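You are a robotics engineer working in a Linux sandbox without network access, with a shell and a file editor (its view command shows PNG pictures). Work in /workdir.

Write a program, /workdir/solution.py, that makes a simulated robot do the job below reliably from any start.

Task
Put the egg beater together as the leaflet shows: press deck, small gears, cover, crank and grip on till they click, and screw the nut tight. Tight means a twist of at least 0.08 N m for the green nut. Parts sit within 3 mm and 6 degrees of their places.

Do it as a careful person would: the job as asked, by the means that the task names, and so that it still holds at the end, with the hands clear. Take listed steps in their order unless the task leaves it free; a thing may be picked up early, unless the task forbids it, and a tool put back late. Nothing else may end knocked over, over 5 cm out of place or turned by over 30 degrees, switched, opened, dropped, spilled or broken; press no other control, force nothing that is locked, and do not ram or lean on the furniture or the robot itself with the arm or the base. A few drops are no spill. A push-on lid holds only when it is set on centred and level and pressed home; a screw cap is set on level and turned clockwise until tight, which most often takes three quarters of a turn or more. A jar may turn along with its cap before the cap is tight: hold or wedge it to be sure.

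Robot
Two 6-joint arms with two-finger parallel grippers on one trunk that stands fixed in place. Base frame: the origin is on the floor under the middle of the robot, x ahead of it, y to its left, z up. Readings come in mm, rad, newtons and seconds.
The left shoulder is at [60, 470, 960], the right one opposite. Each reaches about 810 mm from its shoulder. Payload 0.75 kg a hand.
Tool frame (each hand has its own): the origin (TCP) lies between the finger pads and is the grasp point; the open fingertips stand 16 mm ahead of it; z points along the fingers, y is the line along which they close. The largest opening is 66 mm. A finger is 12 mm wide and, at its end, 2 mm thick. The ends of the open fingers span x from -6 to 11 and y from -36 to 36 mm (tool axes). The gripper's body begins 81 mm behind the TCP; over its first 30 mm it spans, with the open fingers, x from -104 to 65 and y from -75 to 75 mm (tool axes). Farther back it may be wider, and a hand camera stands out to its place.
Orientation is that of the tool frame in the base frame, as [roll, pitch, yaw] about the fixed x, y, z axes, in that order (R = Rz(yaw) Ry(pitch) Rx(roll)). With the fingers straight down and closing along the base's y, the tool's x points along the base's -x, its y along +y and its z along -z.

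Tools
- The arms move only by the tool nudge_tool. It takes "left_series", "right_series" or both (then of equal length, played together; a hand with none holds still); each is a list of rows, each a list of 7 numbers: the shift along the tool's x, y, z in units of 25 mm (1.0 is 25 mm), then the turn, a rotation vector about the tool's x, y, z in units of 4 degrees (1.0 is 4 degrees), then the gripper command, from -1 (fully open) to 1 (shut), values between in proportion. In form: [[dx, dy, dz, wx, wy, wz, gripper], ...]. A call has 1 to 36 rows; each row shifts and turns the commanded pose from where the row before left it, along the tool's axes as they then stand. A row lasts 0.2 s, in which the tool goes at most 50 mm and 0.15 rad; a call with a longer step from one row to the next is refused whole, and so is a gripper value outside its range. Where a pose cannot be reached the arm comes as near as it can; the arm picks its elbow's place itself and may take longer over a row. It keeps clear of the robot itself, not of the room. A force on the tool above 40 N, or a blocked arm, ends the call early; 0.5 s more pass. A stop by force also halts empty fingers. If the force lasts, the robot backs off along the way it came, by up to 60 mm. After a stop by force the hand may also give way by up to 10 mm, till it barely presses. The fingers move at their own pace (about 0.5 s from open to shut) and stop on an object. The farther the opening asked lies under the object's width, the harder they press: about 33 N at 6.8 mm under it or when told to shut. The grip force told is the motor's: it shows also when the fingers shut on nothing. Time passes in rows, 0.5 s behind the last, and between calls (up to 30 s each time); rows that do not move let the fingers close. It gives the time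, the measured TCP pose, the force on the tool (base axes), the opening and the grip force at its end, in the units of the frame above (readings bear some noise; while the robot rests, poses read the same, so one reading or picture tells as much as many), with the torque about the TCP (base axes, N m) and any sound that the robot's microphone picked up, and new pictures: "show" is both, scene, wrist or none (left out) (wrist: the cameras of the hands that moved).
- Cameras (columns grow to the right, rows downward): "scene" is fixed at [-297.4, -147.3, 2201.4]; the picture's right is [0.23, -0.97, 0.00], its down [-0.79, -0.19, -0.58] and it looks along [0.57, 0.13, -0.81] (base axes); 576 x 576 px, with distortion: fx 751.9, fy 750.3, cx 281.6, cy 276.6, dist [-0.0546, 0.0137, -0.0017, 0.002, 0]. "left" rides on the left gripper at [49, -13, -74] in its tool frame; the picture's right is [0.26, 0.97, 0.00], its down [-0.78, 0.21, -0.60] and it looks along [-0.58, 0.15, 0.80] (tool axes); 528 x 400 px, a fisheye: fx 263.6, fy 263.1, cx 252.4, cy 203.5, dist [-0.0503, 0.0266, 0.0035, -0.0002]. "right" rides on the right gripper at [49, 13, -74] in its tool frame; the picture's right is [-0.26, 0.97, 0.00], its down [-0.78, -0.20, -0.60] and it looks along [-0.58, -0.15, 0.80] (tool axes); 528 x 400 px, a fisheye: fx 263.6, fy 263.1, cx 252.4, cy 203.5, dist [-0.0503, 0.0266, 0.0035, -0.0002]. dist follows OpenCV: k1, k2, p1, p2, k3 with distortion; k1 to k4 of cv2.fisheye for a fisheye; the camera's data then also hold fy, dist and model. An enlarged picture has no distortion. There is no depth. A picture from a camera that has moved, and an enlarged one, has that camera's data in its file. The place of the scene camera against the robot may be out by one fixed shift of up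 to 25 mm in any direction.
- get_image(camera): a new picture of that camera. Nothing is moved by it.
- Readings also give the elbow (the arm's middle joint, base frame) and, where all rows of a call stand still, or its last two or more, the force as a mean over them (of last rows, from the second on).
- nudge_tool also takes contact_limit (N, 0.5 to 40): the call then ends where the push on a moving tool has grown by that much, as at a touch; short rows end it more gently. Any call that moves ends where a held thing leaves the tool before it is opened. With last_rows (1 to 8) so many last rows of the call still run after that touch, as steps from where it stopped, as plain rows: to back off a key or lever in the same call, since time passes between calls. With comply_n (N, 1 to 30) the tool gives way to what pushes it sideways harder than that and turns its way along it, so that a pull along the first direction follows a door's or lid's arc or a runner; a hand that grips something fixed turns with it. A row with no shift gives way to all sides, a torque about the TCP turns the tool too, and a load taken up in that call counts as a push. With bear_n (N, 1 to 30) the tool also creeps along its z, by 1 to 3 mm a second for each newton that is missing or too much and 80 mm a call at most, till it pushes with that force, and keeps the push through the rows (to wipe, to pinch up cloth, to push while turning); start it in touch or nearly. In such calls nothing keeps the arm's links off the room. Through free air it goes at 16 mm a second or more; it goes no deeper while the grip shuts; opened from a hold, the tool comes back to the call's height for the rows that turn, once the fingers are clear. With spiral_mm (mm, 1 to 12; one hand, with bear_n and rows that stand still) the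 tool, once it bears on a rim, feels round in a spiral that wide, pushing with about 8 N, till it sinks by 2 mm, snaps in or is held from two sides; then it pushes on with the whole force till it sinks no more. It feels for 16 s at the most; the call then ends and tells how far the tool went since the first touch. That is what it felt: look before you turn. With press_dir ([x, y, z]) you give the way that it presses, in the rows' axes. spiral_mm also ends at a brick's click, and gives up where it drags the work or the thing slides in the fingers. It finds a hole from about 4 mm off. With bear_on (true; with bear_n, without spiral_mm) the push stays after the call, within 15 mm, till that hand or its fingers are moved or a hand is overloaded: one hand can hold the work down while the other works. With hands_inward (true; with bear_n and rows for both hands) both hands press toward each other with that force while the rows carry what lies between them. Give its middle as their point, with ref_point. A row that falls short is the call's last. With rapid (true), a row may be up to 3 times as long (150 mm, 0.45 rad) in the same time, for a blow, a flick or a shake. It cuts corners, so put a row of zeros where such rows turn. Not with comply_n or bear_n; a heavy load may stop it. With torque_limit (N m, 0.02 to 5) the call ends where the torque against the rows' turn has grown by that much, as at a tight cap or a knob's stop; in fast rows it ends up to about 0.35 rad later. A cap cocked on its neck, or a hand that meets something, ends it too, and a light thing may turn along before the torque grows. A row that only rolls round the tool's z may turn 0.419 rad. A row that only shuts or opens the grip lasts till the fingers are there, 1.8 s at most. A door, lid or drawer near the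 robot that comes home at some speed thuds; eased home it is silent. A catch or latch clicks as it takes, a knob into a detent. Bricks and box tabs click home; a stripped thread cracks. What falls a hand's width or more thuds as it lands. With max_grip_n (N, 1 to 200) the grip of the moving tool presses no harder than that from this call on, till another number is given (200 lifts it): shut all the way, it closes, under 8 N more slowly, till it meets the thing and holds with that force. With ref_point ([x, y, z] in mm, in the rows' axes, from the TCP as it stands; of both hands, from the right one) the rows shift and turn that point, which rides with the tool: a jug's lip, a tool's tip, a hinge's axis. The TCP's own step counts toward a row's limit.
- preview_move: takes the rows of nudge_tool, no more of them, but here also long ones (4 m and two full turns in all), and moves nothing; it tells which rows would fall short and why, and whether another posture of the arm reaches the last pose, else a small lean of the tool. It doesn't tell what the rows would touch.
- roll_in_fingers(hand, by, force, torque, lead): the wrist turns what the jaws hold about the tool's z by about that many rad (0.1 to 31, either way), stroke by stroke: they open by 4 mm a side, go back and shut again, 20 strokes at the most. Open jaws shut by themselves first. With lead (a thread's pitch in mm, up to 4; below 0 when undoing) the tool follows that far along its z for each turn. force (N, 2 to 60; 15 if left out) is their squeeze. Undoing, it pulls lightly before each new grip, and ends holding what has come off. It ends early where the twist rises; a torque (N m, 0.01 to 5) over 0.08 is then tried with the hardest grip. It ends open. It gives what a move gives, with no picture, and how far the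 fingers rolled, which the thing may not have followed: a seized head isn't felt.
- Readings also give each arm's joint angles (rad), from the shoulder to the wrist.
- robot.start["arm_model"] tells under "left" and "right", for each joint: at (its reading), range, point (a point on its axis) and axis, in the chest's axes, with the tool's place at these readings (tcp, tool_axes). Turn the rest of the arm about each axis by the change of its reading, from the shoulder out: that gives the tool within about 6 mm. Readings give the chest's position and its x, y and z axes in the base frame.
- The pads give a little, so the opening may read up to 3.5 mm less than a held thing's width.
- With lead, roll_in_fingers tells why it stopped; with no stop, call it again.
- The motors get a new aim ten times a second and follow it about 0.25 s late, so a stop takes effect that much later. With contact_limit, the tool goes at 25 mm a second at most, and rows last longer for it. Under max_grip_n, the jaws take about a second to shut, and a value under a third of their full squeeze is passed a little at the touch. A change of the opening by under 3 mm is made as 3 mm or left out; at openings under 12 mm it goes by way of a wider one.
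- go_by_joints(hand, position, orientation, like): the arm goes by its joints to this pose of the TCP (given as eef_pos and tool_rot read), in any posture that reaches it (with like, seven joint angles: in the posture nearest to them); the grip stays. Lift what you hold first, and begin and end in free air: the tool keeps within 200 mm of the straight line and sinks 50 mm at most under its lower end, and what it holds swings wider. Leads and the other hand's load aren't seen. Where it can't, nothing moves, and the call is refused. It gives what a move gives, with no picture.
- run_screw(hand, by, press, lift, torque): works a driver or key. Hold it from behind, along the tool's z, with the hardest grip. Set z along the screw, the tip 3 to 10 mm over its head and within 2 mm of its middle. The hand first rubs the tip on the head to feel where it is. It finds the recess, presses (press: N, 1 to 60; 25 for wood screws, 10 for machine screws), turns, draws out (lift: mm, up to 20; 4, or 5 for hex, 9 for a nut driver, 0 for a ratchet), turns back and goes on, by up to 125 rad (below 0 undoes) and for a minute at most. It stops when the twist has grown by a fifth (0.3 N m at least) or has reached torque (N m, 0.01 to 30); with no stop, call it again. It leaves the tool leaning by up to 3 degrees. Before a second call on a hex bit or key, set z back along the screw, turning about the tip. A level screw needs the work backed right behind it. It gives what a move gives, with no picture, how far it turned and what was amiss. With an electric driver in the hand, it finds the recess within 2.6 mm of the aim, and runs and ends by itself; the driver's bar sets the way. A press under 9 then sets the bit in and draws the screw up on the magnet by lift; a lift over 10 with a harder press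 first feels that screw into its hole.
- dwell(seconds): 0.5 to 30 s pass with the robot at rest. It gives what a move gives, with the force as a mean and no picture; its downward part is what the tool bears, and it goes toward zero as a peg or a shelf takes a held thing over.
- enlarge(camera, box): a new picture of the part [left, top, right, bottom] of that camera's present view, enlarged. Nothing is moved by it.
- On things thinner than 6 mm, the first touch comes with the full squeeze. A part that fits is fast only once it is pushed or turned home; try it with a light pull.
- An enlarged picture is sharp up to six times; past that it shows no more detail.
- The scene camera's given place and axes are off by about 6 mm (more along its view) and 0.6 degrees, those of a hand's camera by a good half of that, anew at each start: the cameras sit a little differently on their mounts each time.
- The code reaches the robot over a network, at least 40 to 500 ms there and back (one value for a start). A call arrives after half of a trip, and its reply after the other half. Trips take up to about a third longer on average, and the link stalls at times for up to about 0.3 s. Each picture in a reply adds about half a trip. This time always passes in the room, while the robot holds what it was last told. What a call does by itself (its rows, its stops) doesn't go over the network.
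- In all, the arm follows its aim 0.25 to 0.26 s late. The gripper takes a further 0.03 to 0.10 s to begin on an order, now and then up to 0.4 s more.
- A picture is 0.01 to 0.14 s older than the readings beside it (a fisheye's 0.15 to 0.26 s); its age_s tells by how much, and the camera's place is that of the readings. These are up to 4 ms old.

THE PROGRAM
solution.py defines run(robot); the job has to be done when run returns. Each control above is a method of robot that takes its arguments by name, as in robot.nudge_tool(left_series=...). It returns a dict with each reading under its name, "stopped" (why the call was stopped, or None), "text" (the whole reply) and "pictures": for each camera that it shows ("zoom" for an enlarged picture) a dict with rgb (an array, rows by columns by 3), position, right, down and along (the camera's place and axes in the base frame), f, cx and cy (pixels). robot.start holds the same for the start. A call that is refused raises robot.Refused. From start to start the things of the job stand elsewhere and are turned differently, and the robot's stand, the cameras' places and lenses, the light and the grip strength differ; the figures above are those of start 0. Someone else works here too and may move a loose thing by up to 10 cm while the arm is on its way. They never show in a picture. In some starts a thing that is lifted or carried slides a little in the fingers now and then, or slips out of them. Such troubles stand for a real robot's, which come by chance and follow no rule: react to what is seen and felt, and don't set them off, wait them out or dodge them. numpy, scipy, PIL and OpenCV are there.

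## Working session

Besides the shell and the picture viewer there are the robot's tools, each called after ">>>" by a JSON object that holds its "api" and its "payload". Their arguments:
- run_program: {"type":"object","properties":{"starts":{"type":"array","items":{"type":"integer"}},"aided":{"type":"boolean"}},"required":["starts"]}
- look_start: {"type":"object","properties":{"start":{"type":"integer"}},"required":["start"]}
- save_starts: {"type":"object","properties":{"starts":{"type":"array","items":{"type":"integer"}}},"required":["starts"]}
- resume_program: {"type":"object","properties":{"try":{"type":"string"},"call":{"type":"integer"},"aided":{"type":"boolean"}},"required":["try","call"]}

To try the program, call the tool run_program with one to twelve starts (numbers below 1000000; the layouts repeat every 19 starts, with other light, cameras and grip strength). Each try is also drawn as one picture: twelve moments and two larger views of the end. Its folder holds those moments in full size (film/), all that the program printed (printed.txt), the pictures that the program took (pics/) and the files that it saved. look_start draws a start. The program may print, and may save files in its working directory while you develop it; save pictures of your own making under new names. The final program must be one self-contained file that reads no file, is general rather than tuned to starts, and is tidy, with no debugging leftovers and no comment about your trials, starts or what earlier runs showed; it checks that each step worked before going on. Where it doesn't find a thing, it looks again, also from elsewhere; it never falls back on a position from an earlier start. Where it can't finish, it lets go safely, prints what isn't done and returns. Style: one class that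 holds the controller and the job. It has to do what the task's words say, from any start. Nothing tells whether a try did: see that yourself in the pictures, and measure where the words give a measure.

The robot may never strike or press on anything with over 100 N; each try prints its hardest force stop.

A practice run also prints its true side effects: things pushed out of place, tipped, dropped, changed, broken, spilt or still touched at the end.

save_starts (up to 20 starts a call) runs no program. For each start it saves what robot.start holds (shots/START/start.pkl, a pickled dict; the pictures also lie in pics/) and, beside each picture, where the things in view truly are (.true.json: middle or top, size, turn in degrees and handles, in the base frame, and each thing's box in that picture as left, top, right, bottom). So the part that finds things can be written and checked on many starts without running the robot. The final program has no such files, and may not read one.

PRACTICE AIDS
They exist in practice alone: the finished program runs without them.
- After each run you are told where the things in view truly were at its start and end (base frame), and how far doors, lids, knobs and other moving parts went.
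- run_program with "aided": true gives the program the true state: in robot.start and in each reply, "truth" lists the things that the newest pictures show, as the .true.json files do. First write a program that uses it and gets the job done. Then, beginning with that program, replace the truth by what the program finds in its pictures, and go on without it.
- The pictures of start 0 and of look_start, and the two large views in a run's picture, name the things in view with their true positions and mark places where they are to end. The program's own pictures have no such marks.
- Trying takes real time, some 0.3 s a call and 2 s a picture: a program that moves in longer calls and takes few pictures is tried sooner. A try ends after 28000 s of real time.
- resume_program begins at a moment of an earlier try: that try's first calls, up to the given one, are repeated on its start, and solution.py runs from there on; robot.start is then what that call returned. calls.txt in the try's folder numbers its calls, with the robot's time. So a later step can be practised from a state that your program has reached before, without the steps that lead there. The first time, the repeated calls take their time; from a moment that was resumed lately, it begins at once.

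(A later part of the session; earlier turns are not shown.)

```bash
cd /workdir; wc -l src/*.py; cat tools/faultjob.py
```

```text
  182 src/a_head.py
  429 src/a_shapes.py
  258 src/b_arm.py
  113 src/b_plan.py
  143 src/c_cal.py
  206 src/c_find.py
  112 src/d_choose.py
  247 src/e_hand.py
  100 src/e_nut.py
  150 src/f_job.py
 1940 total
"""dev experiments: whole or partial jobs with injected drops and forced surveys"""
from devjob import *
class Faulty(Dev):
    rng=np.random.default_rng(); drops=[]; rows_range=(2,14); stop_after=None; surveys=False
    def follow(s,hand,path,rest=0):
        a=s.arms[hand]
        if a.load is not None and a.load.kind in s.drops and len(path)>5 and getattr(s,'travelling',0):
            s.drops=list(s.drops); s.drops.remove(a.load.kind)
            cmds=s.lead(hand,path); k=min(int(s.rng.integers(*s.rows_range)),len(cmds)-1)
            rows=s.rows(hand,cmds[:k]); a.grip=float(1-(s.opening(hand)+5)/33); rows+=s.rows(hand,(cmds[k:]+cmds[-1:]*3)[:2])
            p=s.true_forward(hand,path[min(k+1,len(path)-1)]); print('LETGO',a.load.kind,'row',k,'of',len(cmds),'at',fmt(p[0]+p[1]@a.hold[0],0)); kind=a.load.kind
            for i in range(0,len(rows),36): s.take(s.robot.nudge_tool(**{hand+'_series':rows[i:i+36]}))
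            s.take(s.robot.dwell(seconds=0.6)); s.set_grip(hand,0); s.robot.get_image(camera='scene'); tell(s,kind); s.check_hold(hand); raise Trouble('still held')
        super().follow(hand,path,rest)
    def travel(s,*a,**k):
        s.travelling=1
        try: super().travel(*a,**k)
        finally: s.travelling=0
    def trace_trouble(s):
        print('TROUBLE at call',s.calls,'clock',s.reading['clock']); s.same=getattr(s,'same',0)+1
        if s.same>3: raise RuntimeError('too many')
    def trace_done(s,t): super().trace_done(t); s.same=0
    def persist(s,step,*a):
        super().persist(step,*a)
        if s.surveys and step!=s.tighten:
            V=s.survey(int(s.rng.integers(0,2))); s.robot.get_image(camera='scene'); s.stage(V)
        if a[0].kind==s.stop_after and all(among(t,s.built) for t in s.every(s.stop_after)): raise StopIteration
    def stage(s,V):
        pickle.dump(dict(views=V,arms=s.arms,truth=s.truth,parts=s.parts,things=s.things,built=s.built,area=s.area),open(f'stage{s.calls:04d}.pkl','wb'))
    def take_stock(s,V):
        if s.things: s.robot.get_image(camera='scene'); s.stage(V)
        EggBeater.take_stock(s,V)
def tell(j,kind):
    for t in j.truth.get(NAMES[kind],[]): print('   LANDED',kind,{k:v for k,v in t.items() if k in('centre','foot_top_z','yaw','tilt','on')})
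def fault_run(robot,**k):
    out=sys.stdout; sys.stdout=open('log.txt','w',buffering=1); j=Faulty(robot); vars(j).update(k)
    try: j.work(); say_truth(j,*NAMES)
    except StopIteration: print('ENDED as planned'); j.wind_up()
    except Exception: traceback.print_exc(file=sys.stdout)
    finally: j.dump(); sys.stdout.flush(); sys.stdout=out
```

```bash
cd /workdir; cut -c1-230 runs/031_start13/log.txt | head -90; echo ------; cut -c1-230 runs/031_start15/log.txt | head -70
```

```text
calibrated: shared 1000 all 4255 median 0.54
[51] s000_pin_jar 454.3 14.9 900.1 tilt 0.0 0.0 yaw 0.7 found 122/261 178/320 152/294 196/338 157/272 168/273 127/226
[51] s001_pin_jar 454.4 14.7 900.0 tilt 0.0 0.0 yaw -80.0 found 150/261 208/320 179/296 233/339 194/273 182/274 122/204
[51] s002_pin_deck 464.2 195.8 900.7 tilt 0.0 0.0 yaw -1.4 found 134/182 151/251 103/208 94/144 95/217 107/183 146/206
[51] s003_pin_cover 448.5 -207.0 900.1 tilt 0.0 0.0 yaw -1.8 found 194/217 206/227 196/218 112/134 151/181 123/145
[51] s004_pin_rack 321.9 224.7 899.9 tilt 0.0 0.0 yaw 82.9 found 61/69 32/32 57/63 37/40 60/63 45/51 39/46
[51] s005_pin_crank 345.8 -6.4 900.0 tilt 0.0 0.0 yaw 90.5 found 60/80 59/69 66/83 64/77 55/68 46/62 45/55
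[51] s006_pin_drive 367.2 -338.6 900.1 tilt 0.0 0.0 yaw 0.0 found 77/108 85/118 65/97 26/39
[51] s007_pin_gear 419.6 -366.9 900.0 tilt 0.0 0.0 yaw 0.1 found 28/39 28/39 24/36
[51] s008_pin_gear 289.3 1.3 900.0 tilt 0.0 0.0 yaw 0.1 found 36/43 30/40 23/38 20/33 21/33 15/31 15/28
[51] s009_pin_nut 433.8 -99.8 900.1 tilt 0.0 0.0 yaw -3.7 found 32/58 35/57 18/48 28/50 35/51 15/37 20/35
[51] s010_pin_grip 334.1 -178.5 900.0 tilt 0.0 0.0 yaw 0.7 found 9/49 16/45 8/38 4/37 11/34
[51] s011_pin_grip 315.6 -183.6 909.1 tilt 47.8 31.5 yaw 33.4 found 37/53 29/44 25/38 21/38 21/33
[51] s012_pin_whisk 317.6 186.0 913.9 tilt 0.0 0.0 yaw 82.8 found 73/149 79/146 87/134 60/133 57/134 51/122 62/104
[51] s013_pin_whisk 327.3 261.6 914.0 tilt 0.0 0.0 yaw 82.5 found 73/144 73/137 57/137 74/121
[51] s014_pin_nut 434.4 -99.5 900.4 tilt -3.4 -1.5 yaw -163.3 found 39/59 37/53 17/47 35/52 31/52 14/38 16/35
[51] s015_pin_nut 433.9 -99.6 900.7 tilt -1.0 -2.6 yaw -167.4 found 39/59 35/53 17/48 35/51 32/50 14/39 20/36
[51] s016_pin_nut 433.8 -99.6 900.7 tilt -0.3 -2.8 yaw -166.7 found 40/59 35/53 16/48 35/51 32/50 13/38 19/36
[51] s017_pin_nut 431.2 -101.6 919.5 tilt 25.1 14.4 yaw -172.5 found 33/59 12/42 15/46 23/48 29/43 8/32 12/32
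[51] s018_pin_nut 431.4 -101.7 919.9 tilt 23.2 14.4 yaw -164.9 found 29/58 14/45 13/47 21/48 27/42 11/35 15/34
[51] s019_pin_nut 431.6 -101.5 919.5 tilt 22.7 15.0 yaw -158.3 found 30/57 10/43 14/45 20/47 26/41 9/35 13/36
[51] s020_pin_nut 433.5 -104.5 905.6 tilt -5.9 33.8 yaw -144.6 found 28/52 21/51 22/56 17/45 23/50 18/44 19/41
[51] s021_pin_nut 433.7 -104.3 905.2 tilt -5.5 34.4 yaw -142.1 found 29/52 24/52 24/56 17/45 25/48 22/45 19/41
[51] s022_pin_nut 433.8 -104.4 905.3 tilt -6.4 34.5 yaw -139.6 found 30/55 23/51 25/55 16/45 24/49 22/45 19/41
[51] s023_pin_nut 428.1 -103.7 928.5 tilt 17.3 16.9 yaw -45.9 found 34/53 12/51 18/50 6/44 19/44 8/34 9/32
[51] s024_pin_nut 428.3 -104.3 927.9 tilt 17.4 20.1 yaw -43.6 found 33/52 15/51 7/46 21/49 19/43 9/35 10/32
[51] s025_pin_nut 428.3 -104.5 927.7 tilt 17.5 21.8 yaw -42.6 found 31/52 14/49 7/47 21/49 19/43 9/35 11/31
[51] s026_pin_nut 430.9 -94.7 917.2 tilt 6.1 -52.7 yaw 169.5 found 24/57 25/58 5/46 15/51 13/48 10/33 7/32
[51] s027_pin_nut 430.3 -94.6 917.4 tilt 7.1 -52.8 yaw 168.6 found 25/60 26/59 15/49 2/43 16/49 9/32 7/32
[51] s028_pin_nut 430.7 -94.7 917.6 tilt 6.3 -52.9 yaw 169.5 found 23/58 23/58 14/49 4/47 14/48 9/33 7/32
[51] s029_pin_nut 432.0 -100.8 918.4 tilt -32.6 -12.4 yaw -169.8 found 38/69 16/55 21/62 6/54 27/56 11/42 8/38
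[51] s030_pin_nut 431.9 -101.4 918.6 tilt -32.3 -9.8 yaw -166.0 found 46/68 16/55 17/60 8/52 26/58 10/42 8/38
[51] s031_pin_nut 431.9 -101.9 918.6 tilt -31.7 -8.4 yaw -161.9 found 42/70 10/54 17/58 8/51 25/63 9/42 7/36
[51] s032_pin_nut 420.6 -103.3 928.9 tilt 44.1 1.4 yaw 22.7 found 29/48 14/47 11/43 7/44 28/45 10/34 5/34
[51] s033_pin_nut 421.0 -103.6 929.1 tilt 42.1 2.6 yaw 23.1 found 31/48 14/46 13/45 7/42 31/46 8/34 8/34
[51] s034_pin_nut 421.4 -103.7 929.3 tilt 39.2 4.6 yaw 25.0 found 35/49 13/46 11/44 6/41 34/50 7/34 8/34
[51] s035_pin_nut 433.9 -99.9 900.1 tilt -0.6 -1.9 yaw -169.2 found 40/59 36/53 15/47 34/52 31/50 14/39 22/36
[51] s036_pin_nut 433.7 -99.8 900.3 tilt 0.4 -2.4 yaw -168.6 found 40/59 36/53 14/47 32/51 31/50 15/39 21/36
[51] s037_pin_nut 433.4 -99.9 900.7 tilt 1.0 -2.8 yaw -171.8 found 40/59 37/52 15/48 34/52 32/50 14/40 23/37
[51] s038_pin_nut 428.8 -102.2 914.8 tilt 35.7 14.1 yaw 133.3 found 30/51 14/41 9/44 18/44 24/42 10/33 10/28
[51] s039_pin_nut 429.5 -102.0 915.0 tilt 33.2 12.4 yaw 134.9 found 31/54 17/42 10/44 17/45 27/46 8/33 10/28
[51] s040_pin_nut 429.9 -101.7 914.3 tilt 33.5 11.5 yaw 144.5 found 31/53 20/45 10/47 21/45 31/46 8/32 10/28
[51] s041_pin_nut 433.6 -104.3 905.6 tilt -5.5 34.2 yaw -143.5 found 28/52 22/51 23/56 17/45 24/49 21/44 19/41
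[51] s042_pin_nut 433.7 -104.3 905.4 tilt -6.4 34.4 yaw -140.8 found 29/52 21/52 28/56 17/45 25/48 22/45 20/41
[51] s043_pin_nut 433.7 -104.4 905.3 tilt -5.6 34.5 yaw -142.4 found 29/52 23/52 24/56 17/45 26/48 22/45 19/41
PLAN whisk left [ 50. -40.   0.] 93 -0.0
[55] s044_locate_whisk 328.5 261.2 914.3 tilt -0.2 0.1 yaw 82.9 found 283/409
took the whisk: 4.3 wide
LETGO whisk row 7 of 14 at 429 94 1027
   SOUND 61 heard: thud
   LANDED whisk {'centre': [302.0, 88.0, 919.0], 'yaw': 111.0, 'tilt': 95, 'foot_top_z': [882.0, 956.0]}
   LANDED whisk {'centre': [310.0, 189.0, 968.0], 'yaw': -97.0, 'tilt': 0, 'foot_top_z': [914.0, 1022.0]}
the whisk has slipped from the left hand; looking again
TROUBLE at call 64 clock 120.2
[128] s045_pin_jar 454.4 14.9 900.2 tilt 0.0 0.0 yaw -79.9 found 194/313 200/319 145/278 199/294 208/298 180/285 131/199
[128] s046_pin_jar 454.4 14.9 900.2 tilt 0.0 0.0 yaw -79.9 found 196/313 206/319 138/278 206/294 212/297 178/285 137/198
[128] s047_pin_deck 464.1 195.7 900.3 tilt 0.0 0.0 yaw -2.8 found 123/189 174/251 122/214 131/177 93/197 144/203 148/192
[128] s048_pin_cover 448.4 -207.0 899.9 tilt 0.0 0.0 yaw -1.6 found 229/259 212/228 203/227 116/136 171/193 115/145
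[128] s049_pin_rack 323.3 224.3 899.9 tilt 0.0 0.0 yaw 82.1 found 72/77 41/41 56/58 63/63 62/63 36/39 40/46
[128] s050_pin_crank 345.8 -6.3 899.9 tilt 0.0 0.0 yaw 90.5 found 61/80 61/74 67/83 65/76 56/68 49/62 51/66
[128] s051_pin_drive 367.2 -338.5 900.1 tilt 0.0 0.0 yaw 0.0 found 76/104 90/118 69/96 32/56
[128] s052_pin_gear 419.7 -367.0 900.0 tilt 0.0 0.0 yaw 0.1 found 31/39 28/41 24/36
[128] s053_pin_gear 289.4 1.2 900.1 tilt 0.0 0.0 yaw -0.2 found 35/43 28/40 26/38 19/33 17/33 14/31
[128] s054_pin_nut 433.5 -99.9 900.1 tilt 0.0 0.0 yaw 0.6 found 34/59 33/53 21/51 31/53 32/49 6/29 21/35
[128] s055_pin_grip 334.9 -177.9 900.0 tilt 0.0 0.0 yaw 0.8 found 11/49 13/45 9/38 8/38 8/21
[128] s056_pin_grip 315.4 -183.4 909.1 tilt 48.2 30.9 yaw 32.7 found 34/53 25/44 25/38 23/38 21/33
[128] s057_pin_whisk 318.6 186.5 913.9 tilt 0.0 0.0 yaw 82.5 found 76/148 76/155 96/134 45/108 55/134 38/110 70/104
[128] s058_pin_whisk 326.1 260.0 913.9 tilt 0.0 0.0 yaw 52.3 found 13/158 18/142 21/142 9/131 19/82
[128] s059_pin_nut 434.3 -99.7 900.7 tilt -4.3 -2.4 yaw 110.1 found 38/59 33/51 17/49 33/52 32/53 5/25 19/37
[128] s060_pin_nut 433.7 -99.6 900.9 tilt -1.6 -3.1 yaw 106.5 found 41/58 37/51 17/47 33/52 34/52 7/25 23/35
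[128] s061_pin_nut 433.7 -99.7 900.9 tilt -0.9 -2.8 yaw 107.4 found 41/58 38/51 15/47 33/52 34/52 6/25 22/35
[128] s062_pin_nut 428.7 -101.3 914.3 tilt 37.0 11.5 yaw 129.8 found 30/52 19/41 11/45 21/44 29/44 3/20 10/28
[128] s063_pin_nut 428.8 -101.2 914.2 tilt 36.3 10.9 yaw 128.1 found 31/52 20/41 12/44 20/44 31/45 3/23 11/28
[128] s064_pin_nut 429.7 -101.3 914.0 tilt 33.7 11.6 yaw 123.1 found 29/53 19/44 9/46 17/44 29/44 5/22 11/30
[128] s065_pin_nut 433.6 -99.2 912.9 tilt -22.8 -12.8 yaw -15.5 found 45/73 11/60 23/55 9/55 31/52 10/37
[128] s066_pin_nut 433.5 -99.4 913.0 tilt -24.4 -13.2 yaw -22.0 found 42/74 12/57 5/54 25/56 32/53 7/36
[128] s067_pin_nut 433.5 -99.1 912.4 tilt -23.9 -16.0 yaw -18.8 found 36/72 12/59 25/56 7/54 35/53 8/37
[128] s068_pin_nut 428.0 -102.4 926.4 tilt 23.2 10.5 yaw 158.2 found 28/61 12/46 1/47 22/47 26/43 11/33
[128] s069_pin_nut 427.9 -102.4 926.0 tilt 24.1 9.4 yaw 155.5 found 21/61 12/45 3/44 23/48 27/44 12/35
[128] s070_pin_nut 427.9 -102.2 926.2 tilt 24.1 8.8 yaw 156.8 found 24/60 14/45 3/47 22/46 26/44 11/34
[128] s071_pin_nut 430.1 -94.4 916.2 tilt 13.3 -49.6 yaw 172.8 found 22/60 23/60 5/46 15/48 17/49 8/33
[128] s072_pin_nut 429.9 -94.8 918.6 tilt 10.2 -52.0 yaw 174.1 found 18/57 22/58 8/46 17/55 13/48 10/34
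[128] s073_pin_nut 428.6 -94.6 919.4 tilt 8.8 -52.1 yaw 169.6 found 25/60 25/58 15/52 2/43 16/49 8/33
[128] s074_pin_nut 428.7 -100.3 922.5 tilt -16.1 -39.7 yaw -147.2 found 18/64 12/72 29/61 8/41 15/52 7/31
[128] s075_pin_nut 429.0 -99.4 923.7 tilt -19.0 -41.8 yaw -165.0 found 18/65 17/74 25/59 10/43 12/50 9/34
[128] s076_pin_nut 429.1 -98.9 923.9 tilt -22.2 -43.2 yaw -179.6 found 22/64 18/71 25/58 8/44 13/49 6/30
[128] s077_pin_nut 425.0 -113.1 932.4 tilt 9.2 35.7 yaw -17.2 found 16/46 17/52 17/44 6/42 11/44 7/27
[128] s078_pin_nut 423.3 -112.7 931.1 tilt 12.4 36.5 yaw -16.3 found 18/47 12/52 22/45 9/42 19/46 8/28
[128] s079_pin_nut 424.4 -113.3 930.6 tilt 13.0 36.7 yaw -8.8 found 24/48 13/52 29/46 9/47 14/44 9/33
[128] s080_pin_nut 433.9 -99.6 900.9 tilt -1.0 -1.3 yaw -167.2 found 41/59 34/53 16/48 36/51 30/50 8/26 19/36
------
calibrated: shared 1425 all 5606 median 0.55
[51] s000_pin_jar 524.5 45.8 900.3 tilt 0.0 0.0 yaw 1.2 found 143/348 127/294 177/310 145/285 114/217 119/184 139/248
[51] s001_pin_jar 524.4 45.9 900.5 tilt 0.0 0.0 yaw -83.8 found 187/354 146/291 222/311 188/286 129/217 138/182 174/250
[51] s002_pin_deck 507.1 233.9 900.1 tilt 0.0 0.0 yaw -1.2 found 120/148 207/234 156/187 187/215 118/150
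[51] s003_pin_cover 381.5 -118.1 900.0 tilt 0.0 0.0 yaw 0.6 found 222/244 144/174 178/190 177/193 170/182 131/139 106/111
[51] s004_pin_rack 360.3 265.5 899.8 tilt 0.0 0.0 yaw 73.5 found 63/69 59/63 54/63 54/58
[51] s005_pin_crank 401.8 155.8 899.9 tilt 0.0 0.0 yaw -109.4 found 62/78 63/79 70/74 49/70 46/56 52/57 52/59
[51] s006_pin_drive 410.1 44.6 900.0 tilt 0.0 0.0 yaw -0.0 found 88/104 73/103 75/104 70/95 70/94 71/87 45/73
[51] s007_pin_gear 487.0 -211.2 900.1 tilt 0.0 0.0 yaw 0.1 found 41/50 26/36 26/37 26/34 18/30 19/28
[51] s008_pin_gear 442.6 -268.0 900.0 tilt 0.0 0.0 yaw 0.1 found 47/55 28/39 29/36 22/34 20/29 14/28
[51] s009_pin_nut 390.5 -271.0 900.0 tilt 0.0 0.0 yaw 1.5 found 38/66 26/44 19/30 19/33
[51] s010_pin_grip 561.1 -285.3 900.0 tilt 0.0 0.0 yaw -0.1 found 20/56 11/42 7/23 9/35 7/34
[51] s011_pin_grip 561.4 -294.0 909.2 tilt 0.7 57.2 yaw 89.3 found 37/60 21/43 24/36 25/41 20/34
[51] s012_pin_whisk 350.0 229.3 913.9 tilt 0.0 0.0 yaw 71.0 found 89/148 75/105 78/142 74/130 81/121 53/88
[51] s013_pin_whisk 372.2 302.2 913.9 tilt 0.0 0.0 yaw 73.3 found 93/141 70/142 87/131 72/103
PLAN whisk left [ 55. -30.   0.] 93 -0.2
[55] s014_locate_whisk 372.6 303.2 913.8 tilt -0.1 -0.2 yaw 73.8 found 296/368
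took the whisk: 4.6 wide
LETGO whisk row 3 of 15 at 404 267 1000
   LANDED whisk {'centre': [416.0, 223.0, 919.0], 'yaw': -168.0, 'tilt': 95, 'foot_top_z': [882.0, 956.0]}
   LANDED whisk {'centre': [343.0, 233.0, 968.0], 'yaw': -105.0, 'tilt': 0, 'foot_top_z': [914.0, 1022.0]}
the whisk has slipped from the left hand; looking again
TROUBLE at call 66 clock 131.2
[130] s015_pin_jar 524.6 45.7 900.8 tilt 0.0 0.0 yaw -84.3 found 215/383 153/303 185/270 190/284 118/201 93/148 174/249
[130] s016_pin_jar 524.4 45.8 900.8 tilt 0.0 0.0 yaw -84.2 found 218/383 159/303 189/270 191/285 123/201 95/149 171/248
[130] s017_pin_deck 508.7 233.8 900.2 tilt 0.0 0.0 yaw 1.9 found 180/208 201/233 175/216 146/174
[130] s018_pin_cover 381.5 -118.3 900.1 tilt 0.0 0.0 yaw -0.1 found 208/225 132/159 166/173 186/207 163/182 89/98 93/109
[130] s019_pin_rack 359.6 265.5 899.8 tilt 0.0 0.0 yaw 74.0 found 66/69 40/42 61/63 58/63 54/58
[130] s020_pin_crank 401.9 155.7 900.0 tilt 0.0 0.0 yaw -109.3 found 22/33 70/72 57/72 56/73 51/57 45/64 52/59
[130] s021_pin_drive 410.3 44.8 900.0 tilt 0.0 0.0 yaw 0.1 found 75/103 89/104 77/104 66/94 67/87 56/71 44/73
[130] s022_pin_gear 486.9 -211.3 900.1 tilt 0.0 0.0 yaw 0.0 found 39/50 28/36 22/36 25/34 17/30 18/29
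[130] s023_pin_gear 442.6 -268.1 900.0 tilt 0.0 0.0 yaw 0.1 found 47/56 27/40 29/36 19/34 15/28
[130] s024_pin_nut 390.3 -271.0 900.0 tilt 0.0 0.0 yaw 1.2 found 33/68 18/28 22/39 16/33
[130] s025_pin_grip 566.9 -285.0 900.0 tilt 0.0 0.0 yaw 0.7 found 13/57 8/42 13/34 9/35 6/32
[130] s026_pin_grip 561.3 -294.1 909.2 tilt 0.8 57.2 yaw 89.2 found 37/60 21/43 27/41 24/41 17/34
[130] s027_pin_whisk 350.0 229.1 913.9 tilt 0.0 0.0 yaw 74.7 found 72/158 92/143 75/145 77/123 86/124 53/92
[130] s028_pin_whisk 371.9 298.9 913.8 tilt 0.0 0.0 yaw 78.6 found 21/137 22/143 18/120 22/115
[130] s029_pin_nut 389.0 -270.1 915.4 tilt -16.7 -2.3 yaw -153.3 found 47/80 5/30 12/40 5/33
[130] s030_pin_nut 390.2 -270.4 912.6 tilt -17.6 -1.5 yaw -158.9 found 45/71 13/33 17/40 4/33
[130] s031_pin_nut 390.5 -270.3 911.4 tilt -17.5 -1.7 yaw -161.1 found 45/71 11/33 21/40 5/34
[130] s032_pin_nut 381.6 -268.3 931.9 tilt 21.2 -8.0 yaw -11.0 found 41/64 15/34 3/29
[130] s033_pin_nut 383.0 -268.8 929.1 tilt 21.3 -7.6 yaw -9.9 found 42/64 5/24 19/37 5/29
[130] s034_pin_nut 384.4 -269.3 926.0 tilt 21.0 -7.7 yaw -7.5 found 41/64 10/25 20/36 6/29
[130] s035_pin_nut 383.6 -269.0 927.4 tilt -17.8 1.2 yaw 19.3 found 45/82 4/35
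[130] s036_pin_nut 384.1 -269.4 927.4 tilt -18.5 1.9 yaw 24.7 found 42/82 5/33
[130] s037_pin_nut 383.3 -269.0 927.3 tilt -16.7 1.4 yaw 18.0 found 35/84 5/35
[130] s038_pin_nut 374.2 -268.3 966.1 tilt 10.8 -1.9 yaw -168.7 found 32/68 4/33
[130] s039_pin_nut 374.3 -268.2 965.4 tilt 11.9 -2.3 yaw -169.0 found 29/68 5/33
[130] s040_pin_nut 374.2 -268.3 965.3 tilt 12.7 -2.6 yaw -169.8 found 29/69 4/33
[130] s041_pin_nut 375.9 -265.7 952.8 tilt -19.9 3.0 yaw -115.7 found 31/90 1/36
[130] s042_pin_nut 376.6 -265.8 952.4 tilt -20.9 1.3 yaw -125.5 found 27/89 1/37
[130] s043_pin_nut 376.1 -267.7 951.9 tilt -20.0 6.8 yaw -136.8 found 25/91 3/39
[130] s044_pin_nut 377.6 -271.6 963.2 tilt -51.4 23.4 yaw -178.3 found 26/72 4/38
[130] s045_pin_nut 377.5 -271.5 964.6 tilt -51.9 21.7 yaw 163.4 found 28/72 4/38
[130] s046_pin_nut 377.7 -271.2 965.0 tilt -52.6 19.4 yaw 165.8 found 25/72 5/38
[130] s047_pin_nut 374.8 -260.0 953.1 tilt -14.3 -25.2 yaw -156.3 found 33/84 4/31
[130] s048_pin_nut 375.3 -260.0 952.4 tilt -14.4 -26.9 yaw -162.4 found 37/85 4/31
[130] s049_pin_nut 374.7 -259.9 952.3 tilt -12.5 -27.0 yaw -157.8 found 35/85 3/31
[130] s050_pin_nut 363.7 -266.4 972.7 tilt 32.0 -6.1 yaw 80.3 found 29/76 0/33
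[130] s051_pin_nut 364.0 -265.7 970.6 tilt 28.4 -4.9 yaw 79.1 found 30/77 0/32
[130] s052_pin_nut 365.1 -266.2 969.9 tilt 25.4 -2.3 yaw 77.4 found 36/80 0/31
[130] s053_pin_nut 388.6 -270.8 915.2 tilt 19.0 4.0 yaw -46.6 found 46/60 15/29 24/39 13/30
[130] s054_pin_nut 389.2 -270.6 914.4 tilt 17.0 3.0 yaw -44.5 found 40/54 18/27 20/36 16/30
[130] s055_pin_nut 389.3 -270.6 914.1 tilt 15.5 2.6 yaw -37.8 found 40/54 18/27 18/34 16/29
[130] s056_pin_nut 393.1 -270.1 903.5 tilt -20.4 -7.9 yaw 50.8 found 41/68 14/32 23/40 9/35
[130] s057_pin_nut 393.1 -270.0 903.3 tilt -19.1 -9.0 yaw 48.9 found 41/69 14/32 25/40 11/36
[130] s058_pin_nut 393.4 -269.8 902.7 tilt -18.4 -8.8 yaw 51.7 found 41/68 17/32 23/40 11/35
[130] s059_pin_whisk 402.5 266.4 929.6 tilt 21.2 -52.2 yaw 21.5 found 117/150 117/140 97/120 109/137 105/137 60/86 56/87
[130] s060_pin_whisk 404.0 267.6 926.6 tilt 19.9 -53.2 yaw 20.1 found 110/137 112/140 90/113 97/121 103/137 68/86 55/87
[130] s061_pin_whisk 404.4 267.7 926.0 tilt 19.7 -53.3 yaw 19.8 found 112/137 115/140 90/113 97/121 105/137 69/87 59/86
```

```bash
cd /workdir; cat src/f_job.py src/c_find.py
```

```text
    # ---- The job ----

    def seats(self, thing, site):
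        """The poses that a part may have on its site."""
        spec, spins = PARTS[thing.kind], SPINS
        if thing.kind == "deck":
            spins = bearing(site[0].axes[:, 0]) - bearing(upright(thing)[:, 0]) + np.array([0, np.pi])
        goals = self.goals(thing, self.spot(site, spec.seat), spins, spec.entry - spec.seat)
        if thing.kind == "crank":
            nearer = min(HANDS, key=lambda hand: np.linalg.norm(site[0].place - self.arms[hand].shoulder))
            aside = -100 * DEG if nearer == "left" else 100 * DEG
            for goal in goals:
                goal.merit = -(wrap(bearing(goal.axes[:, 0]) - aside) / (20 * DEG)) ** 2
        return goals

    def fetch(self, thing, site):
        """Take a part, unless it is in hand, and bring it over its site; the hand that holds it."""
        for hand, arm in self.arms.items():
            if arm.load is thing:
                self.bring(hand, site, arm.way.tool @ arm.hold[1])
                return hand
        if not among(thing, self.things):
            raise Trouble(f"the {thing.kind} is not seen")
        for _ in range(5):
            way = self.plan(thing, lambda thing: self.seats(thing, site))
            print("PLAN", thing.kind, way.hand, np.round(np.array(way.grasp) / DEG), way.goal.rise, round(way.ease, 1))
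            self.arms[way.hand].way = way
            if self.take_up(way.hand, thing, way.grasp):
                if way.goal.rise:
                    return self.fetch(thing, site)
                self.put_down(way.hand, way.goal.place, way.tool @ self.arms[way.hand].hold[1])
        raise Trouble(f"the {thing.kind} cannot be taken the right way round")

    def note_home(self, thing, site):
        """Count a part to the beater, and stop looking for edges that are now hidden or may have turned."""
        if site[0].kind in ("whisk", "crank"):
            self.centre(site[0])
        thing.place = self.spot(site, PARTS[thing.kind].seat)
        thing.axes = upright(thing)
        if thing.kind == "deck":
            for other in self.built:
                other.floor = 97 - PARTS[other.kind].seat
        if thing.kind in ("drive", "gear"):
            thing.floor = 9
        if not among(thing, self.built):
            self.built.append(thing)

    def put_on(self, thing, site):
        """Fetch a part, set it on its site, let it go and make sure that it is home."""
        if among(thing, self.built):
            return
        spec = PARTS[thing.kind]
        hand = self.fetch(thing, site)
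        self.set_on(hand, site)
        self.let_go(hand)
        try:
            self.sight(hand, thing, site, 3)
            offset = thing.place - self.spot(site, spec.seat)
            print("home?", np.round(offset, 1))
            if np.linalg.norm(offset * [0.45, 0.45, 1]) > 2.5 or thing.axes[2, 2] < np.cos(5 * DEG):
                raise Trouble(f"the {thing.kind} is not home")
            self.note_home(thing, site)
        finally:
            if spec.clicks:
                self.note_home(thing, site)
        self.trace_done(thing)

    def persist(self, step, *arguments):
        """Do a step; if it goes wrong, look at everything anew, each time from elsewhere, and try again.

        Every other time, a part that is still in hand is put down, to be taken afresh.
        """
        for attempt in range(8):
            try:
                if attempt:
                    self.take_stock(self.survey(attempt - 1))
                for hand, arm in self.arms.items():
                    if arm.load is not None and attempt % 2 == 0:
                        self.put_away(hand)
                return step(*arguments)
            except Trouble as trouble:
                print(f"{trouble}; looking again")
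                self.trace_trouble()
                last = trouble
        raise last

    def put_both_on(self, things, sites):
        """Set two like parts on their sites, each on the one that suits it better."""
        def worth(order):
            return sum(max(self.choose(thing, self.picks(thing), self.seats(thing, site), {}).ease, -20)
                       for thing, site in zip(order, sites))
        for thing, site in zip(max(things, things[::-1], key=worth), sites):
            self.persist(self.put_on, thing, site)

    def get_ready(self):
        """Calibrate both arms and find the parts."""
        for hand in HANDS:
            self.synchronise(hand, self.joints(hand) - self.lags(hand, self.joints(hand))[0])
        for attempt in range(4):
            try:
                views = self.survey(attempt)
                self.calibrate(views)
                self.trace_survey(views)
                return self.take_stock(views)
            except Trouble as trouble:
                print(f"{trouble}; looking again")
                last = trouble
        raise last

    def assemble(self):
        (jar,), (deck,), (crank,), whisks = map(self.every, ("jar", "deck", "crank", "whisk"))
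        pins = [(jar, x) for x in SIDES]
        pins.sort(key=lambda pin: -np.linalg.norm(self.spot(pin, 0) - self.arms["left"].shoulder))
        self.put_both_on(whisks, pins)
        self.persist(self.put_on, deck, (jar, 0))
        for whisk in whisks:
            self.centre(whisk)
        self.persist(self.put_on, *self.every("drive"), (deck, 0))
        self.put_both_on(self.every("gear"), [(whisk, 0) for whisk in whisks])
        self.persist(self.put_on, *self.every("cover"), (deck, 0))
        self.persist(self.put_on, crank, (deck, 0))
        self.persist(self.put_on, *self.every("grip"), (crank, 50))
        self.persist(self.put_on, *self.every("nut"), (deck, 0))
        self.persist(self.tighten, *self.every("nut"), (deck, 0))

    def wind_up(self):
        """Put down whatever is still held, and draw both hands clear."""
        for hand, arm in self.arms.items():
            try:
                if arm.load is not None:
                    self.put_away(hand)
                self.park(hand)
            except Trouble as trouble:
                print(f"While clearing up, {trouble}.")

    def work(self):
        try:
            self.get_ready()
            self.assemble()
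            print("The egg beater is together and its nut is tight.")
        except Trouble as trouble:
            missing = [thing.kind for thing in self.parts if thing.kind != "rack" and not among(thing, self.built)]
            print(f"Given up, as {trouble}. Not put on: {', '.join(missing) or 'nothing'}. The nut is not tight.")
        self.wind_up()

    def trace_done(self, *_):
        pass

    trace_trouble = trace_survey = trace_shared = trace_done
    # ---- Finding the parts ----

    @staticmethod
    def layers(views, points):
        """The logarithm of the colours that each view shows at a grid of points."""
        return np.ma.array([np.log(sample(view.rgb, project(view, points)) + np.float32(8)) for view in views],
                           mask=[np.dstack([widen(~shown(view, points), 3)] * 3) for view in views])

    def balance(self, views):
        """Note the colour in which each view shows the worktop."""
        layers = self.layers(views, GRID[160:360:4, 170:900:4]).reshape(len(views), -1, 3)
        grounds = np.ma.median(layers, 1, keepdims=True)
        for _ in range(3):
            common = np.ma.median(layers - grounds, 0)
            grounds = np.ma.median(layers - common + np.ma.median(common, 0), 1, keepdims=True)
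        for view, ground in zip(views, grounds.filled(4)):
            view.ground = ground

    def tints(self, views, points):
        """Redness, blueness and lightness against the worktop, as most views show them at a grid of points."""
        layers = self.layers(views, points) - np.array([view.ground for view in views])[:, None]
        red, green, blue = np.ma.median(layers, 0).filled(-3).transpose(2, 0, 1)
        return np.dstack([red - green, blue - green, (red + green + blue) / 3]).astype(np.float32)

    def map_area(self, tints):
        """Note where the worktop begins, where the hob does and where the leaflet's foot runs."""
        bare = (np.abs(blur(tints, 1.0) + [0, 0, 0.15]) < [0.15, 0.1, 0.5]).all(2)
        x, y = CELLS[..., 0], CELLS[..., 1]
        share = bare[:, np.abs(y[0] + 130) < 320].mean(1)
        runs = np.cumsum(share < 0.33)
        rows = x[(runs == np.bincount(runs, share).argmax()) & (share >= 0.33), 0]
        rear = (x > rows[-1] - 170) & (x < rows[-1] - 10)
        bands = ((y + 0.4 * x + 1000) / 4).astype(int)[rear]
        left = 4 * np.flatnonzero(np.bincount(bands, bare[rear]) > 60)[-1] - 1000
        self.area = Record(front=rows[0], back=rows[-1] - 8, left=left - 12)

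    def inside(self, points, margin):
        """Which points are over the free strip of the worktop, by a margin."""
        x, y = points[..., 0], points[..., 1]
        return (x > self.area.front + margin) & (x < self.area.back - margin) & (y + 0.4 * x < self.area.left - margin)

    @staticmethod
    def likeness(tints, *kinds):
        """How much each cell has the colour of one of these parts, from 0 to 1."""
        return np.max([np.exp(-0.5 * (((tints - LOOKS[kind].tint) / LOOKS[kind].spread) ** 2).sum(2))
                       for kind in kinds], 0)

    @staticmethod
    def patches(likeness, looks):
        """The middles of the best few patches that fill a part's disc and leave a ring round it empty."""
        radius = np.linalg.norm(np.mgrid[-45:46, -45:46] * 2.0, axis=0)
        disc, ring = radius <= looks.inner, np.abs(radius - looks.outer - 5) < 5
        score = cv2.filter2D(likeness, -1, disc / disc.sum() - 1.5 * ring / ring.sum(),
                             borderType=cv2.BORDER_CONSTANT)
        labels = cv2.connectedComponents(np.uint8(widen(likeness > 0.3, 3)))[1]
        spots = []
        while len(spots) < 3 and score.max() > 0.2:
            peak = CELLS[np.unravel_index(score.argmax(), score.shape)]
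            near = np.linalg.norm(CELLS - peak, axis=2)
            patch = np.isin(labels, labels[near <= looks.inner]) & (labels > 0) & (near < 1.6 * looks.outer)
            spots.append(CELLS[patch].mean(0) if looks.outer > 1.5 * looks.inner and patch.any() else peak)
            score[near < 1.6 * looks.outer] = 0
        return spots

    @staticmethod
    def nearest(views, spot):
        """The views that show a spot best."""
        return sorted((view for view in views if shown(view, spot[None])[0]),
                      key=lambda view: np.linalg.norm(view.place - spot))[:7]

    def pin_down(self, things, views, reach, spins=(UP * 0,), free=(3, 3, 0.3, 0, 0, 0.1)):
        """Fit parts that stand together to the nearest whole pictures; the share of their edges that was found."""
        spot = middle(things[0])
        near = self.nearest(views, spot)
        if len(near) < 2:
            return 0.0
        scene = things + [thing for thing in self.things if thing.kind not in [other.kind for other in things]]
        if len(spins) > 1:
            search(near, things, scene, (reach, reach, 0), spins)
        search(near, things, scene, (reach, reach, 0))
        found = fit(near, [(things, spot, free)], scene, np.geomspace(2, 0.8, 5), 1.5)
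        self.show("pin", near[:0], things, found)
        return share(found)

    def key(self, thing, views, height):
        """Turn a part to the two marks, pins or holes, that it has at a height."""
        angles = np.arange(360) * DEG
        rings = np.array([[radius * heading(angle) + height * UP for angle in angles] for radius in (28, 30, 32)])
        tints = self.tints(views, thing.place + rings @ thing.axes.T).mean(0)
        odd = np.linalg.norm((tints - np.median(tints, 0)) * [2, 2, 1], axis=1)
        odd = blur(np.tile(odd[:180] + odd[180:], 3)[None], 10)[0, 180:360]
        thing.axes = thing.axes @ turn(wrap(angles[odd.argmax()], np.pi) * UP)

    def find_beater(self, views):
        """Find the jar with all that is on it: where it was, or else by the colour of its topmost broad part."""
        jar = self.built[0]
        kinds = [thing.kind for thing in self.built]
        kind, height = next(mark for mark in (("cover", 121), ("drive", 105), ("deck", 97), ("jar", 7))
                            if mark[0] in kinds)
        likeness = self.likeness(self.tints(views, CELLS + height * UP), kind) * self.inside(CELLS, -20)
        for spot in [jar.place, *self.patches(likeness, LOOKS[kind])]:
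            moved = [Record(**vars(thing)) for thing in self.built]
            for thing in moved:
                thing.place = thing.place + spot - jar.place
            if self.pin_down(moved, views, 10) > SEEN:
                if kinds == ["jar"]:
                    self.key(moved[0], views, height)
                spins = yaws(2 * np.pi, 0.1) if "crank" in kinds else yaws(np.pi * (len(kinds) > 1), 0.05)
                if self.pin_down(moved, views, 1.5, spins) > 1.5 * SEEN:
                    for thing, found in zip(self.built, moved):
                        thing.place, thing.axes = found.place, found.axes
                    return
        raise Trouble("the jar is not seen")

    def find(self, thing, views, tints):
        """Find a part at rest on the worktop by its colour and its edges; the share of these that was found."""
        free = self.inside(CELLS, 0)
        for other in self.things:
            free &= distance_to(other, CELLS.reshape(-1, 3) + 3 * UP).reshape(free.shape) > 8
        best = 0.0
        for spot in self.patches(self.likeness(tints, thing.kind) * free, LOOKS[thing.kind]):
            for tilt, height in [(0, 0), *RESTS.get(thing.kind, ())]:
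                guess = part(thing.kind, spot + height * UP, turn([0, tilt, 0]))
                guess.place[:2] += (spot - middle(guess))[:2]
                span = 2 * np.pi if tilt else {"crank": 2 * np.pi, "rack": np.pi}.get(thing.kind, 0)
                merit = self.pin_down([guess], views, 10, yaws(span, 0.15))
                if merit > best:
                    best, thing.place, thing.axes = merit, guess.place, guess.axes
            if best > SURE:
                break
        return best

    def find_whisk(self, whisk, views):
        """Find a whisk on a pin of the rack; the share of its edges that was found."""
        for rack in self.every("rack"):
            for x in (-38, 38):
                whisk.place, whisk.axes = rack.place + rack.axes @ [x, 0, 14], rack.axes
                if all(np.linalg.norm(other.place - whisk.place) > 20 for other in self.things):
                    merit = self.pin_down([whisk], views, 4, yaws(np.pi / 3, 0.1))
                    if merit > 0.4:
                        return merit
        return 0.0

    def strays(self, sought, views):
        """For each cell and level, the share of the views that show a part's colour there before bare worktop."""
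        sums = np.zeros((len(LEVELS), *CELLS.shape[:2], 2), np.float32)
        for view in views:
            bare = shown(view, CELLS) & self.inside(CELLS, 5)
            for thing in self.things:
                bare[bare] = ~hidden_by(thing, CELLS[bare], view.place)
            bare = ~widen(~bare, 5)
            like = cv2.dilate(self.likeness(self.tints([view], CELLS), sought.kind), np.ones((4, 4)))
            maps, foot = np.dstack([like * bare, bare]).astype(np.float32), (view.place - CELLS[0, 0])[1::-1] / 2
            for total, part_way in zip(sums, LEVELS / (view.place[2] - TOP)):
                total += cv2.warpAffine(maps, np.c_[(1 - part_way) * np.eye(2), part_way * foot], maps.shape[1::-1])
        return (sums[..., 0] / (sums[..., 1] + 1)).transpose(1, 2, 0)

    def hunt(self, thing, views, least):
        """Find a part that lies any way up, by more than this share of its edges; False if it is not seen."""
        strays, size, best = self.strays(thing, views), LOOKS[thing.kind].outer, least
        weights = np.clip(4 * strays - 1.4, 0, 1)
        crowd = blur(weights.sum(2), size / 4)
        for _ in range(3):
            near = np.linalg.norm(CELLS - CELLS[np.unravel_index(crowd.argmax(), crowd.shape)], axis=2) < 1.2 * size
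            crowd[near] = 0
            if best > max(least, 0.65) or not weights[near].any():
                break
            spot = (weights[near].sum(1) @ CELLS[near] + weights[near].sum(0) @ LEVELS * UP) / weights[near].sum()
            for guess in tumble(self.nearest(views, spot), thing.kind, spot, strays):
                rolls = yaws(SHAPES[thing.kind].period, 0.1)[:, 2:] * guess.axes[:, 2]
                merit = [self.pin_down([guess], views, 2, rolls, [3] * 3 + [0.1] * 3) for _ in range(3)][-1]
                close = np.linalg.norm(middle(guess) - spot) < 1.5 * size
                if merit > best and close and self.clearance(middle(guess)[None]) > 0:
                    best, thing.place, thing.axes = merit, guess.place, guess.axes
        return best > least

    def every(self, kind):
        return [thing for thing in self.parts if thing.kind == kind]

    def take_stock(self, views):
        """Find the beater in a survey's views and, if both hands took part, all that is still loose."""
        self.balance(views)
        if len({view.hand for view in views}) < 2:
            return self.find_beater(views)
        tints = self.tints(views, CELLS + 7 * UP)
        self.map_area(tints)
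        self.things = list(self.built)
        self.find_beater(views)
        doubts = []
        for thing in self.parts:
            if not among(thing, self.things):
                thing.fallen = False
                merit = self.find_whisk(thing, views) if thing.kind == "whisk" else self.find(thing, views, tints)
                if merit > SEEN:
                    self.things.append(thing)
                if merit < (SEEN if thing.kind == "whisk" else SURE):
                    doubts.append((thing, merit))
        for thing, merit in doubts:
            self.things = [other for other in self.things if other is not thing]
            thing.fallen = self.hunt(thing, views, max(merit + 0.1, 0.47))
            if thing.fallen or merit > SEEN:
                self.things.append(thing)
        for deck in self.every("deck"):
            if not among(deck, self.built):
                self.key(deck, views, 13)
```

```bash
cd /workdir; grep -v '_pin_' runs/031_start13/log.txt | cut -c1-200 | head -70; echo ------; grep -v '_pin_' runs/031_start15/log.txt | cut -c1-200 | head -60
```

```text
calibrated: shared 1000 all 4255 median 0.54
PLAN whisk left [ 50. -40.   0.] 93 -0.0
[55] s044_locate_whisk 328.5 261.2 914.3 tilt -0.2 0.1 yaw 82.9 found 283/409
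took the whisk: 4.3 wide
LETGO whisk row 7 of 14 at 429 94 1027
   SOUND 61 heard: thud
   LANDED whisk {'centre': [302.0, 88.0, 919.0], 'yaw': 111.0, 'tilt': 95, 'foot_top_z': [882.0, 956.0]}
   LANDED whisk {'centre': [310.0, 189.0, 968.0], 'yaw': -97.0, 'tilt': 0, 'foot_top_z': [914.0, 1022.0]}
the whisk has slipped from the left hand; looking again
TROUBLE at call 64 clock 120.2
PLAN whisk right [ 40.   0. 180.] 93 -1.1
[132] s089_locate_whisk 356.1 109.5 921.3 tilt -49.8 -28.2 yaw 119.2 found 201/327
took the whisk: 4.5 wide
LETGO whisk row 5 of 32 at 357 109 1089
   SOUND 138 heard: thud, thud
   SOUND 139 heard: thud, thud, thud
   LANDED whisk {'centre': [151.0, -752.0, 19.0], 'yaw': -46.0, 'tilt': 95, 'foot_top_z': [-7.0, 46.0]}
   LANDED whisk {'centre': [309.0, 190.0, 968.0], 'yaw': -131.0, 'tilt': 0, 'foot_top_z': [914.0, 1022.0]}
the whisk has slipped from the right hand; looking again
TROUBLE at call 141 clock 253.7
the whisk is not seen; looking again
TROUBLE at call 205 clock 340.1
the whisk is not seen; looking again
TROUBLE at call 268 clock 448.5
Traceback (most recent call last):
  File "/workdir/tools/job.py", line 1871, in persist
    return step(*arguments)
  File "/workdir/tools/job.py", line 1844, in put_on
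    hand = self.fetch(thing, site)
  File "/workdir/tools/job.py", line 1814, in fetch
    raise Trouble(f"the {thing.kind} is not seen")
job.Trouble: the whisk is not seen

During handling of the above exception, another exception occurred:

Traceback (most recent call last):
  File "/workdir/tools/faultjob.py", line 37, in fault_run
    try: j.work(); say_truth(j,*NAMES)
         ~~~~~~^^
  File "/workdir/tools/job.py", line 1930, in work
    self.assemble()
    ~~~~~~~~~~~~~^^
  File "/workdir/tools/job.py", line 1905, in assemble
    self.put_both_on(whisks, pins)
    ~~~~~~~~~~~~~~~~^^^^^^^^^^^^^^
  File "/workdir/tools/job.py", line 1884, in put_both_on
    self.persist(self.put_on, thing, site)
    ~~~~~~~~~~~~^^^^^^^^^^^^^^^^^^^^^^^^^^
  File "/workdir/tools/faultjob.py", line 24, in persist
    super().persist(step,*a)
    ~~~~~~~~~~~~~~~^^^^^^^^^
  File "/workdir/tools/job.py", line 1874, in persist
    self.trace_trouble()
    ~~~~~~~~~~~~~~~~~~^^
  File "/workdir/tools/faultjob.py", line 21, in trace_trouble
    if s.same>3: raise RuntimeError('too many')
                 ^^^^^^^^^^^^^^^^^^^^^^^^^^^^^^
RuntimeError: too many
------
calibrated: shared 1425 all 5606 median 0.55
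PLAN whisk left [ 55. -30.   0.] 93 -0.2
[55] s014_locate_whisk 372.6 303.2 913.8 tilt -0.1 -0.2 yaw 73.8 found 296/368
took the whisk: 4.6 wide
LETGO whisk row 3 of 15 at 404 267 1000
   LANDED whisk {'centre': [416.0, 223.0, 919.0], 'yaw': -168.0, 'tilt': 95, 'foot_top_z': [882.0, 956.0]}
   LANDED whisk {'centre': [343.0, 233.0, 968.0], 'yaw': -105.0, 'tilt': 0, 'foot_top_z': [914.0, 1022.0]}
the whisk has slipped from the left hand; looking again
TROUBLE at call 66 clock 131.2
PLAN whisk left [20.  0.  0.] 0 -2.1
[134] s071_locate_whisk 436.0 171.2 926.6 tilt -17.5 54.0 yaw -162.5 found 168/580
the whisk is not where it was; looking again
TROUBLE at call 134 clock 263.8
PLAN whisk left [20.  0.  0.] 0 -1.8
[203] s101_locate_whisk 406.3 267.6 925.1 tilt 18.0 -54.2 yaw -153.5 found 128/173
took the whisk: 4.6 wide
LETGO whisk row 6 of 23 at 412 263 1053
   SOUND 209 heard: thud
   LANDED whisk {'centre': [480.0, 217.0, 936.0], 'yaw': 6.0, 'tilt': 95, 'foot_top_z': [899.0, 973.0]}
   LANDED whisk {'centre': [343.0, 233.0, 968.0], 'yaw': -105.0, 'tilt': 0, 'foot_top_z': [914.0, 1022.0]}
the whisk has slipped from the left hand; looking again
TROUBLE at call 212 clock 416.5
the whisk cannot be reached; looking again
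TROUBLE at call 276 clock 511.4
Traceback (most recent call last):
  File "/workdir/tools/job.py", line 1871, in persist
    return step(*arguments)
  File "/workdir/tools/job.py", line 1844, in put_on
    hand = self.fetch(thing, site)
  File "/workdir/tools/job.py", line 1816, in fetch
    way = self.plan(thing, lambda thing: self.seats(thing, site))
  File "/workdir/tools/job.py", line 1442, in plan
    raise Trouble(f"the {thing.kind} cannot be reached")
job.Trouble: the whisk cannot be reached

During handling of the above exception, another exception occurred:

Traceback (most recent call last):
  File "/workdir/tools/faultjob.py", line 37, in fault_run
    try: j.work(); say_truth(j,*NAMES)
         ~~~~~~^^
  File "/workdir/tools/job.py", line 1930, in work
    self.assemble()
    ~~~~~~~~~~~~~^^
  File "/workdir/tools/job.py", line 1905, in assemble
    self.put_both_on(whisks, pins)
    ~~~~~~~~~~~~~~~~^^^^^^^^^^^^^^
  File "/workdir/tools/job.py", line 1884, in put_both_on
    self.persist(self.put_on, thing, site)
    ~~~~~~~~~~~~^^^^^^^^^^^^^^^^^^^^^^^^^^
  File "/workdir/tools/faultjob.py", line 24, in persist
    super().persist(step,*a)
    ~~~~~~~~~~~~~~~^^^^^^^^^
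  File "/workdir/tools/job.py", line 1874, in persist
    self.trace_trouble()
    ~~~~~~~~~~~~~~~~~~^^
  File "/workdir/tools/faultjob.py", line 21, in trace_trouble
    if s.same>3: raise RuntimeError('too many')
                 ^^^^^^^^^^^^^^^^^^^^^^^^^^^^^^
RuntimeError: too many
```

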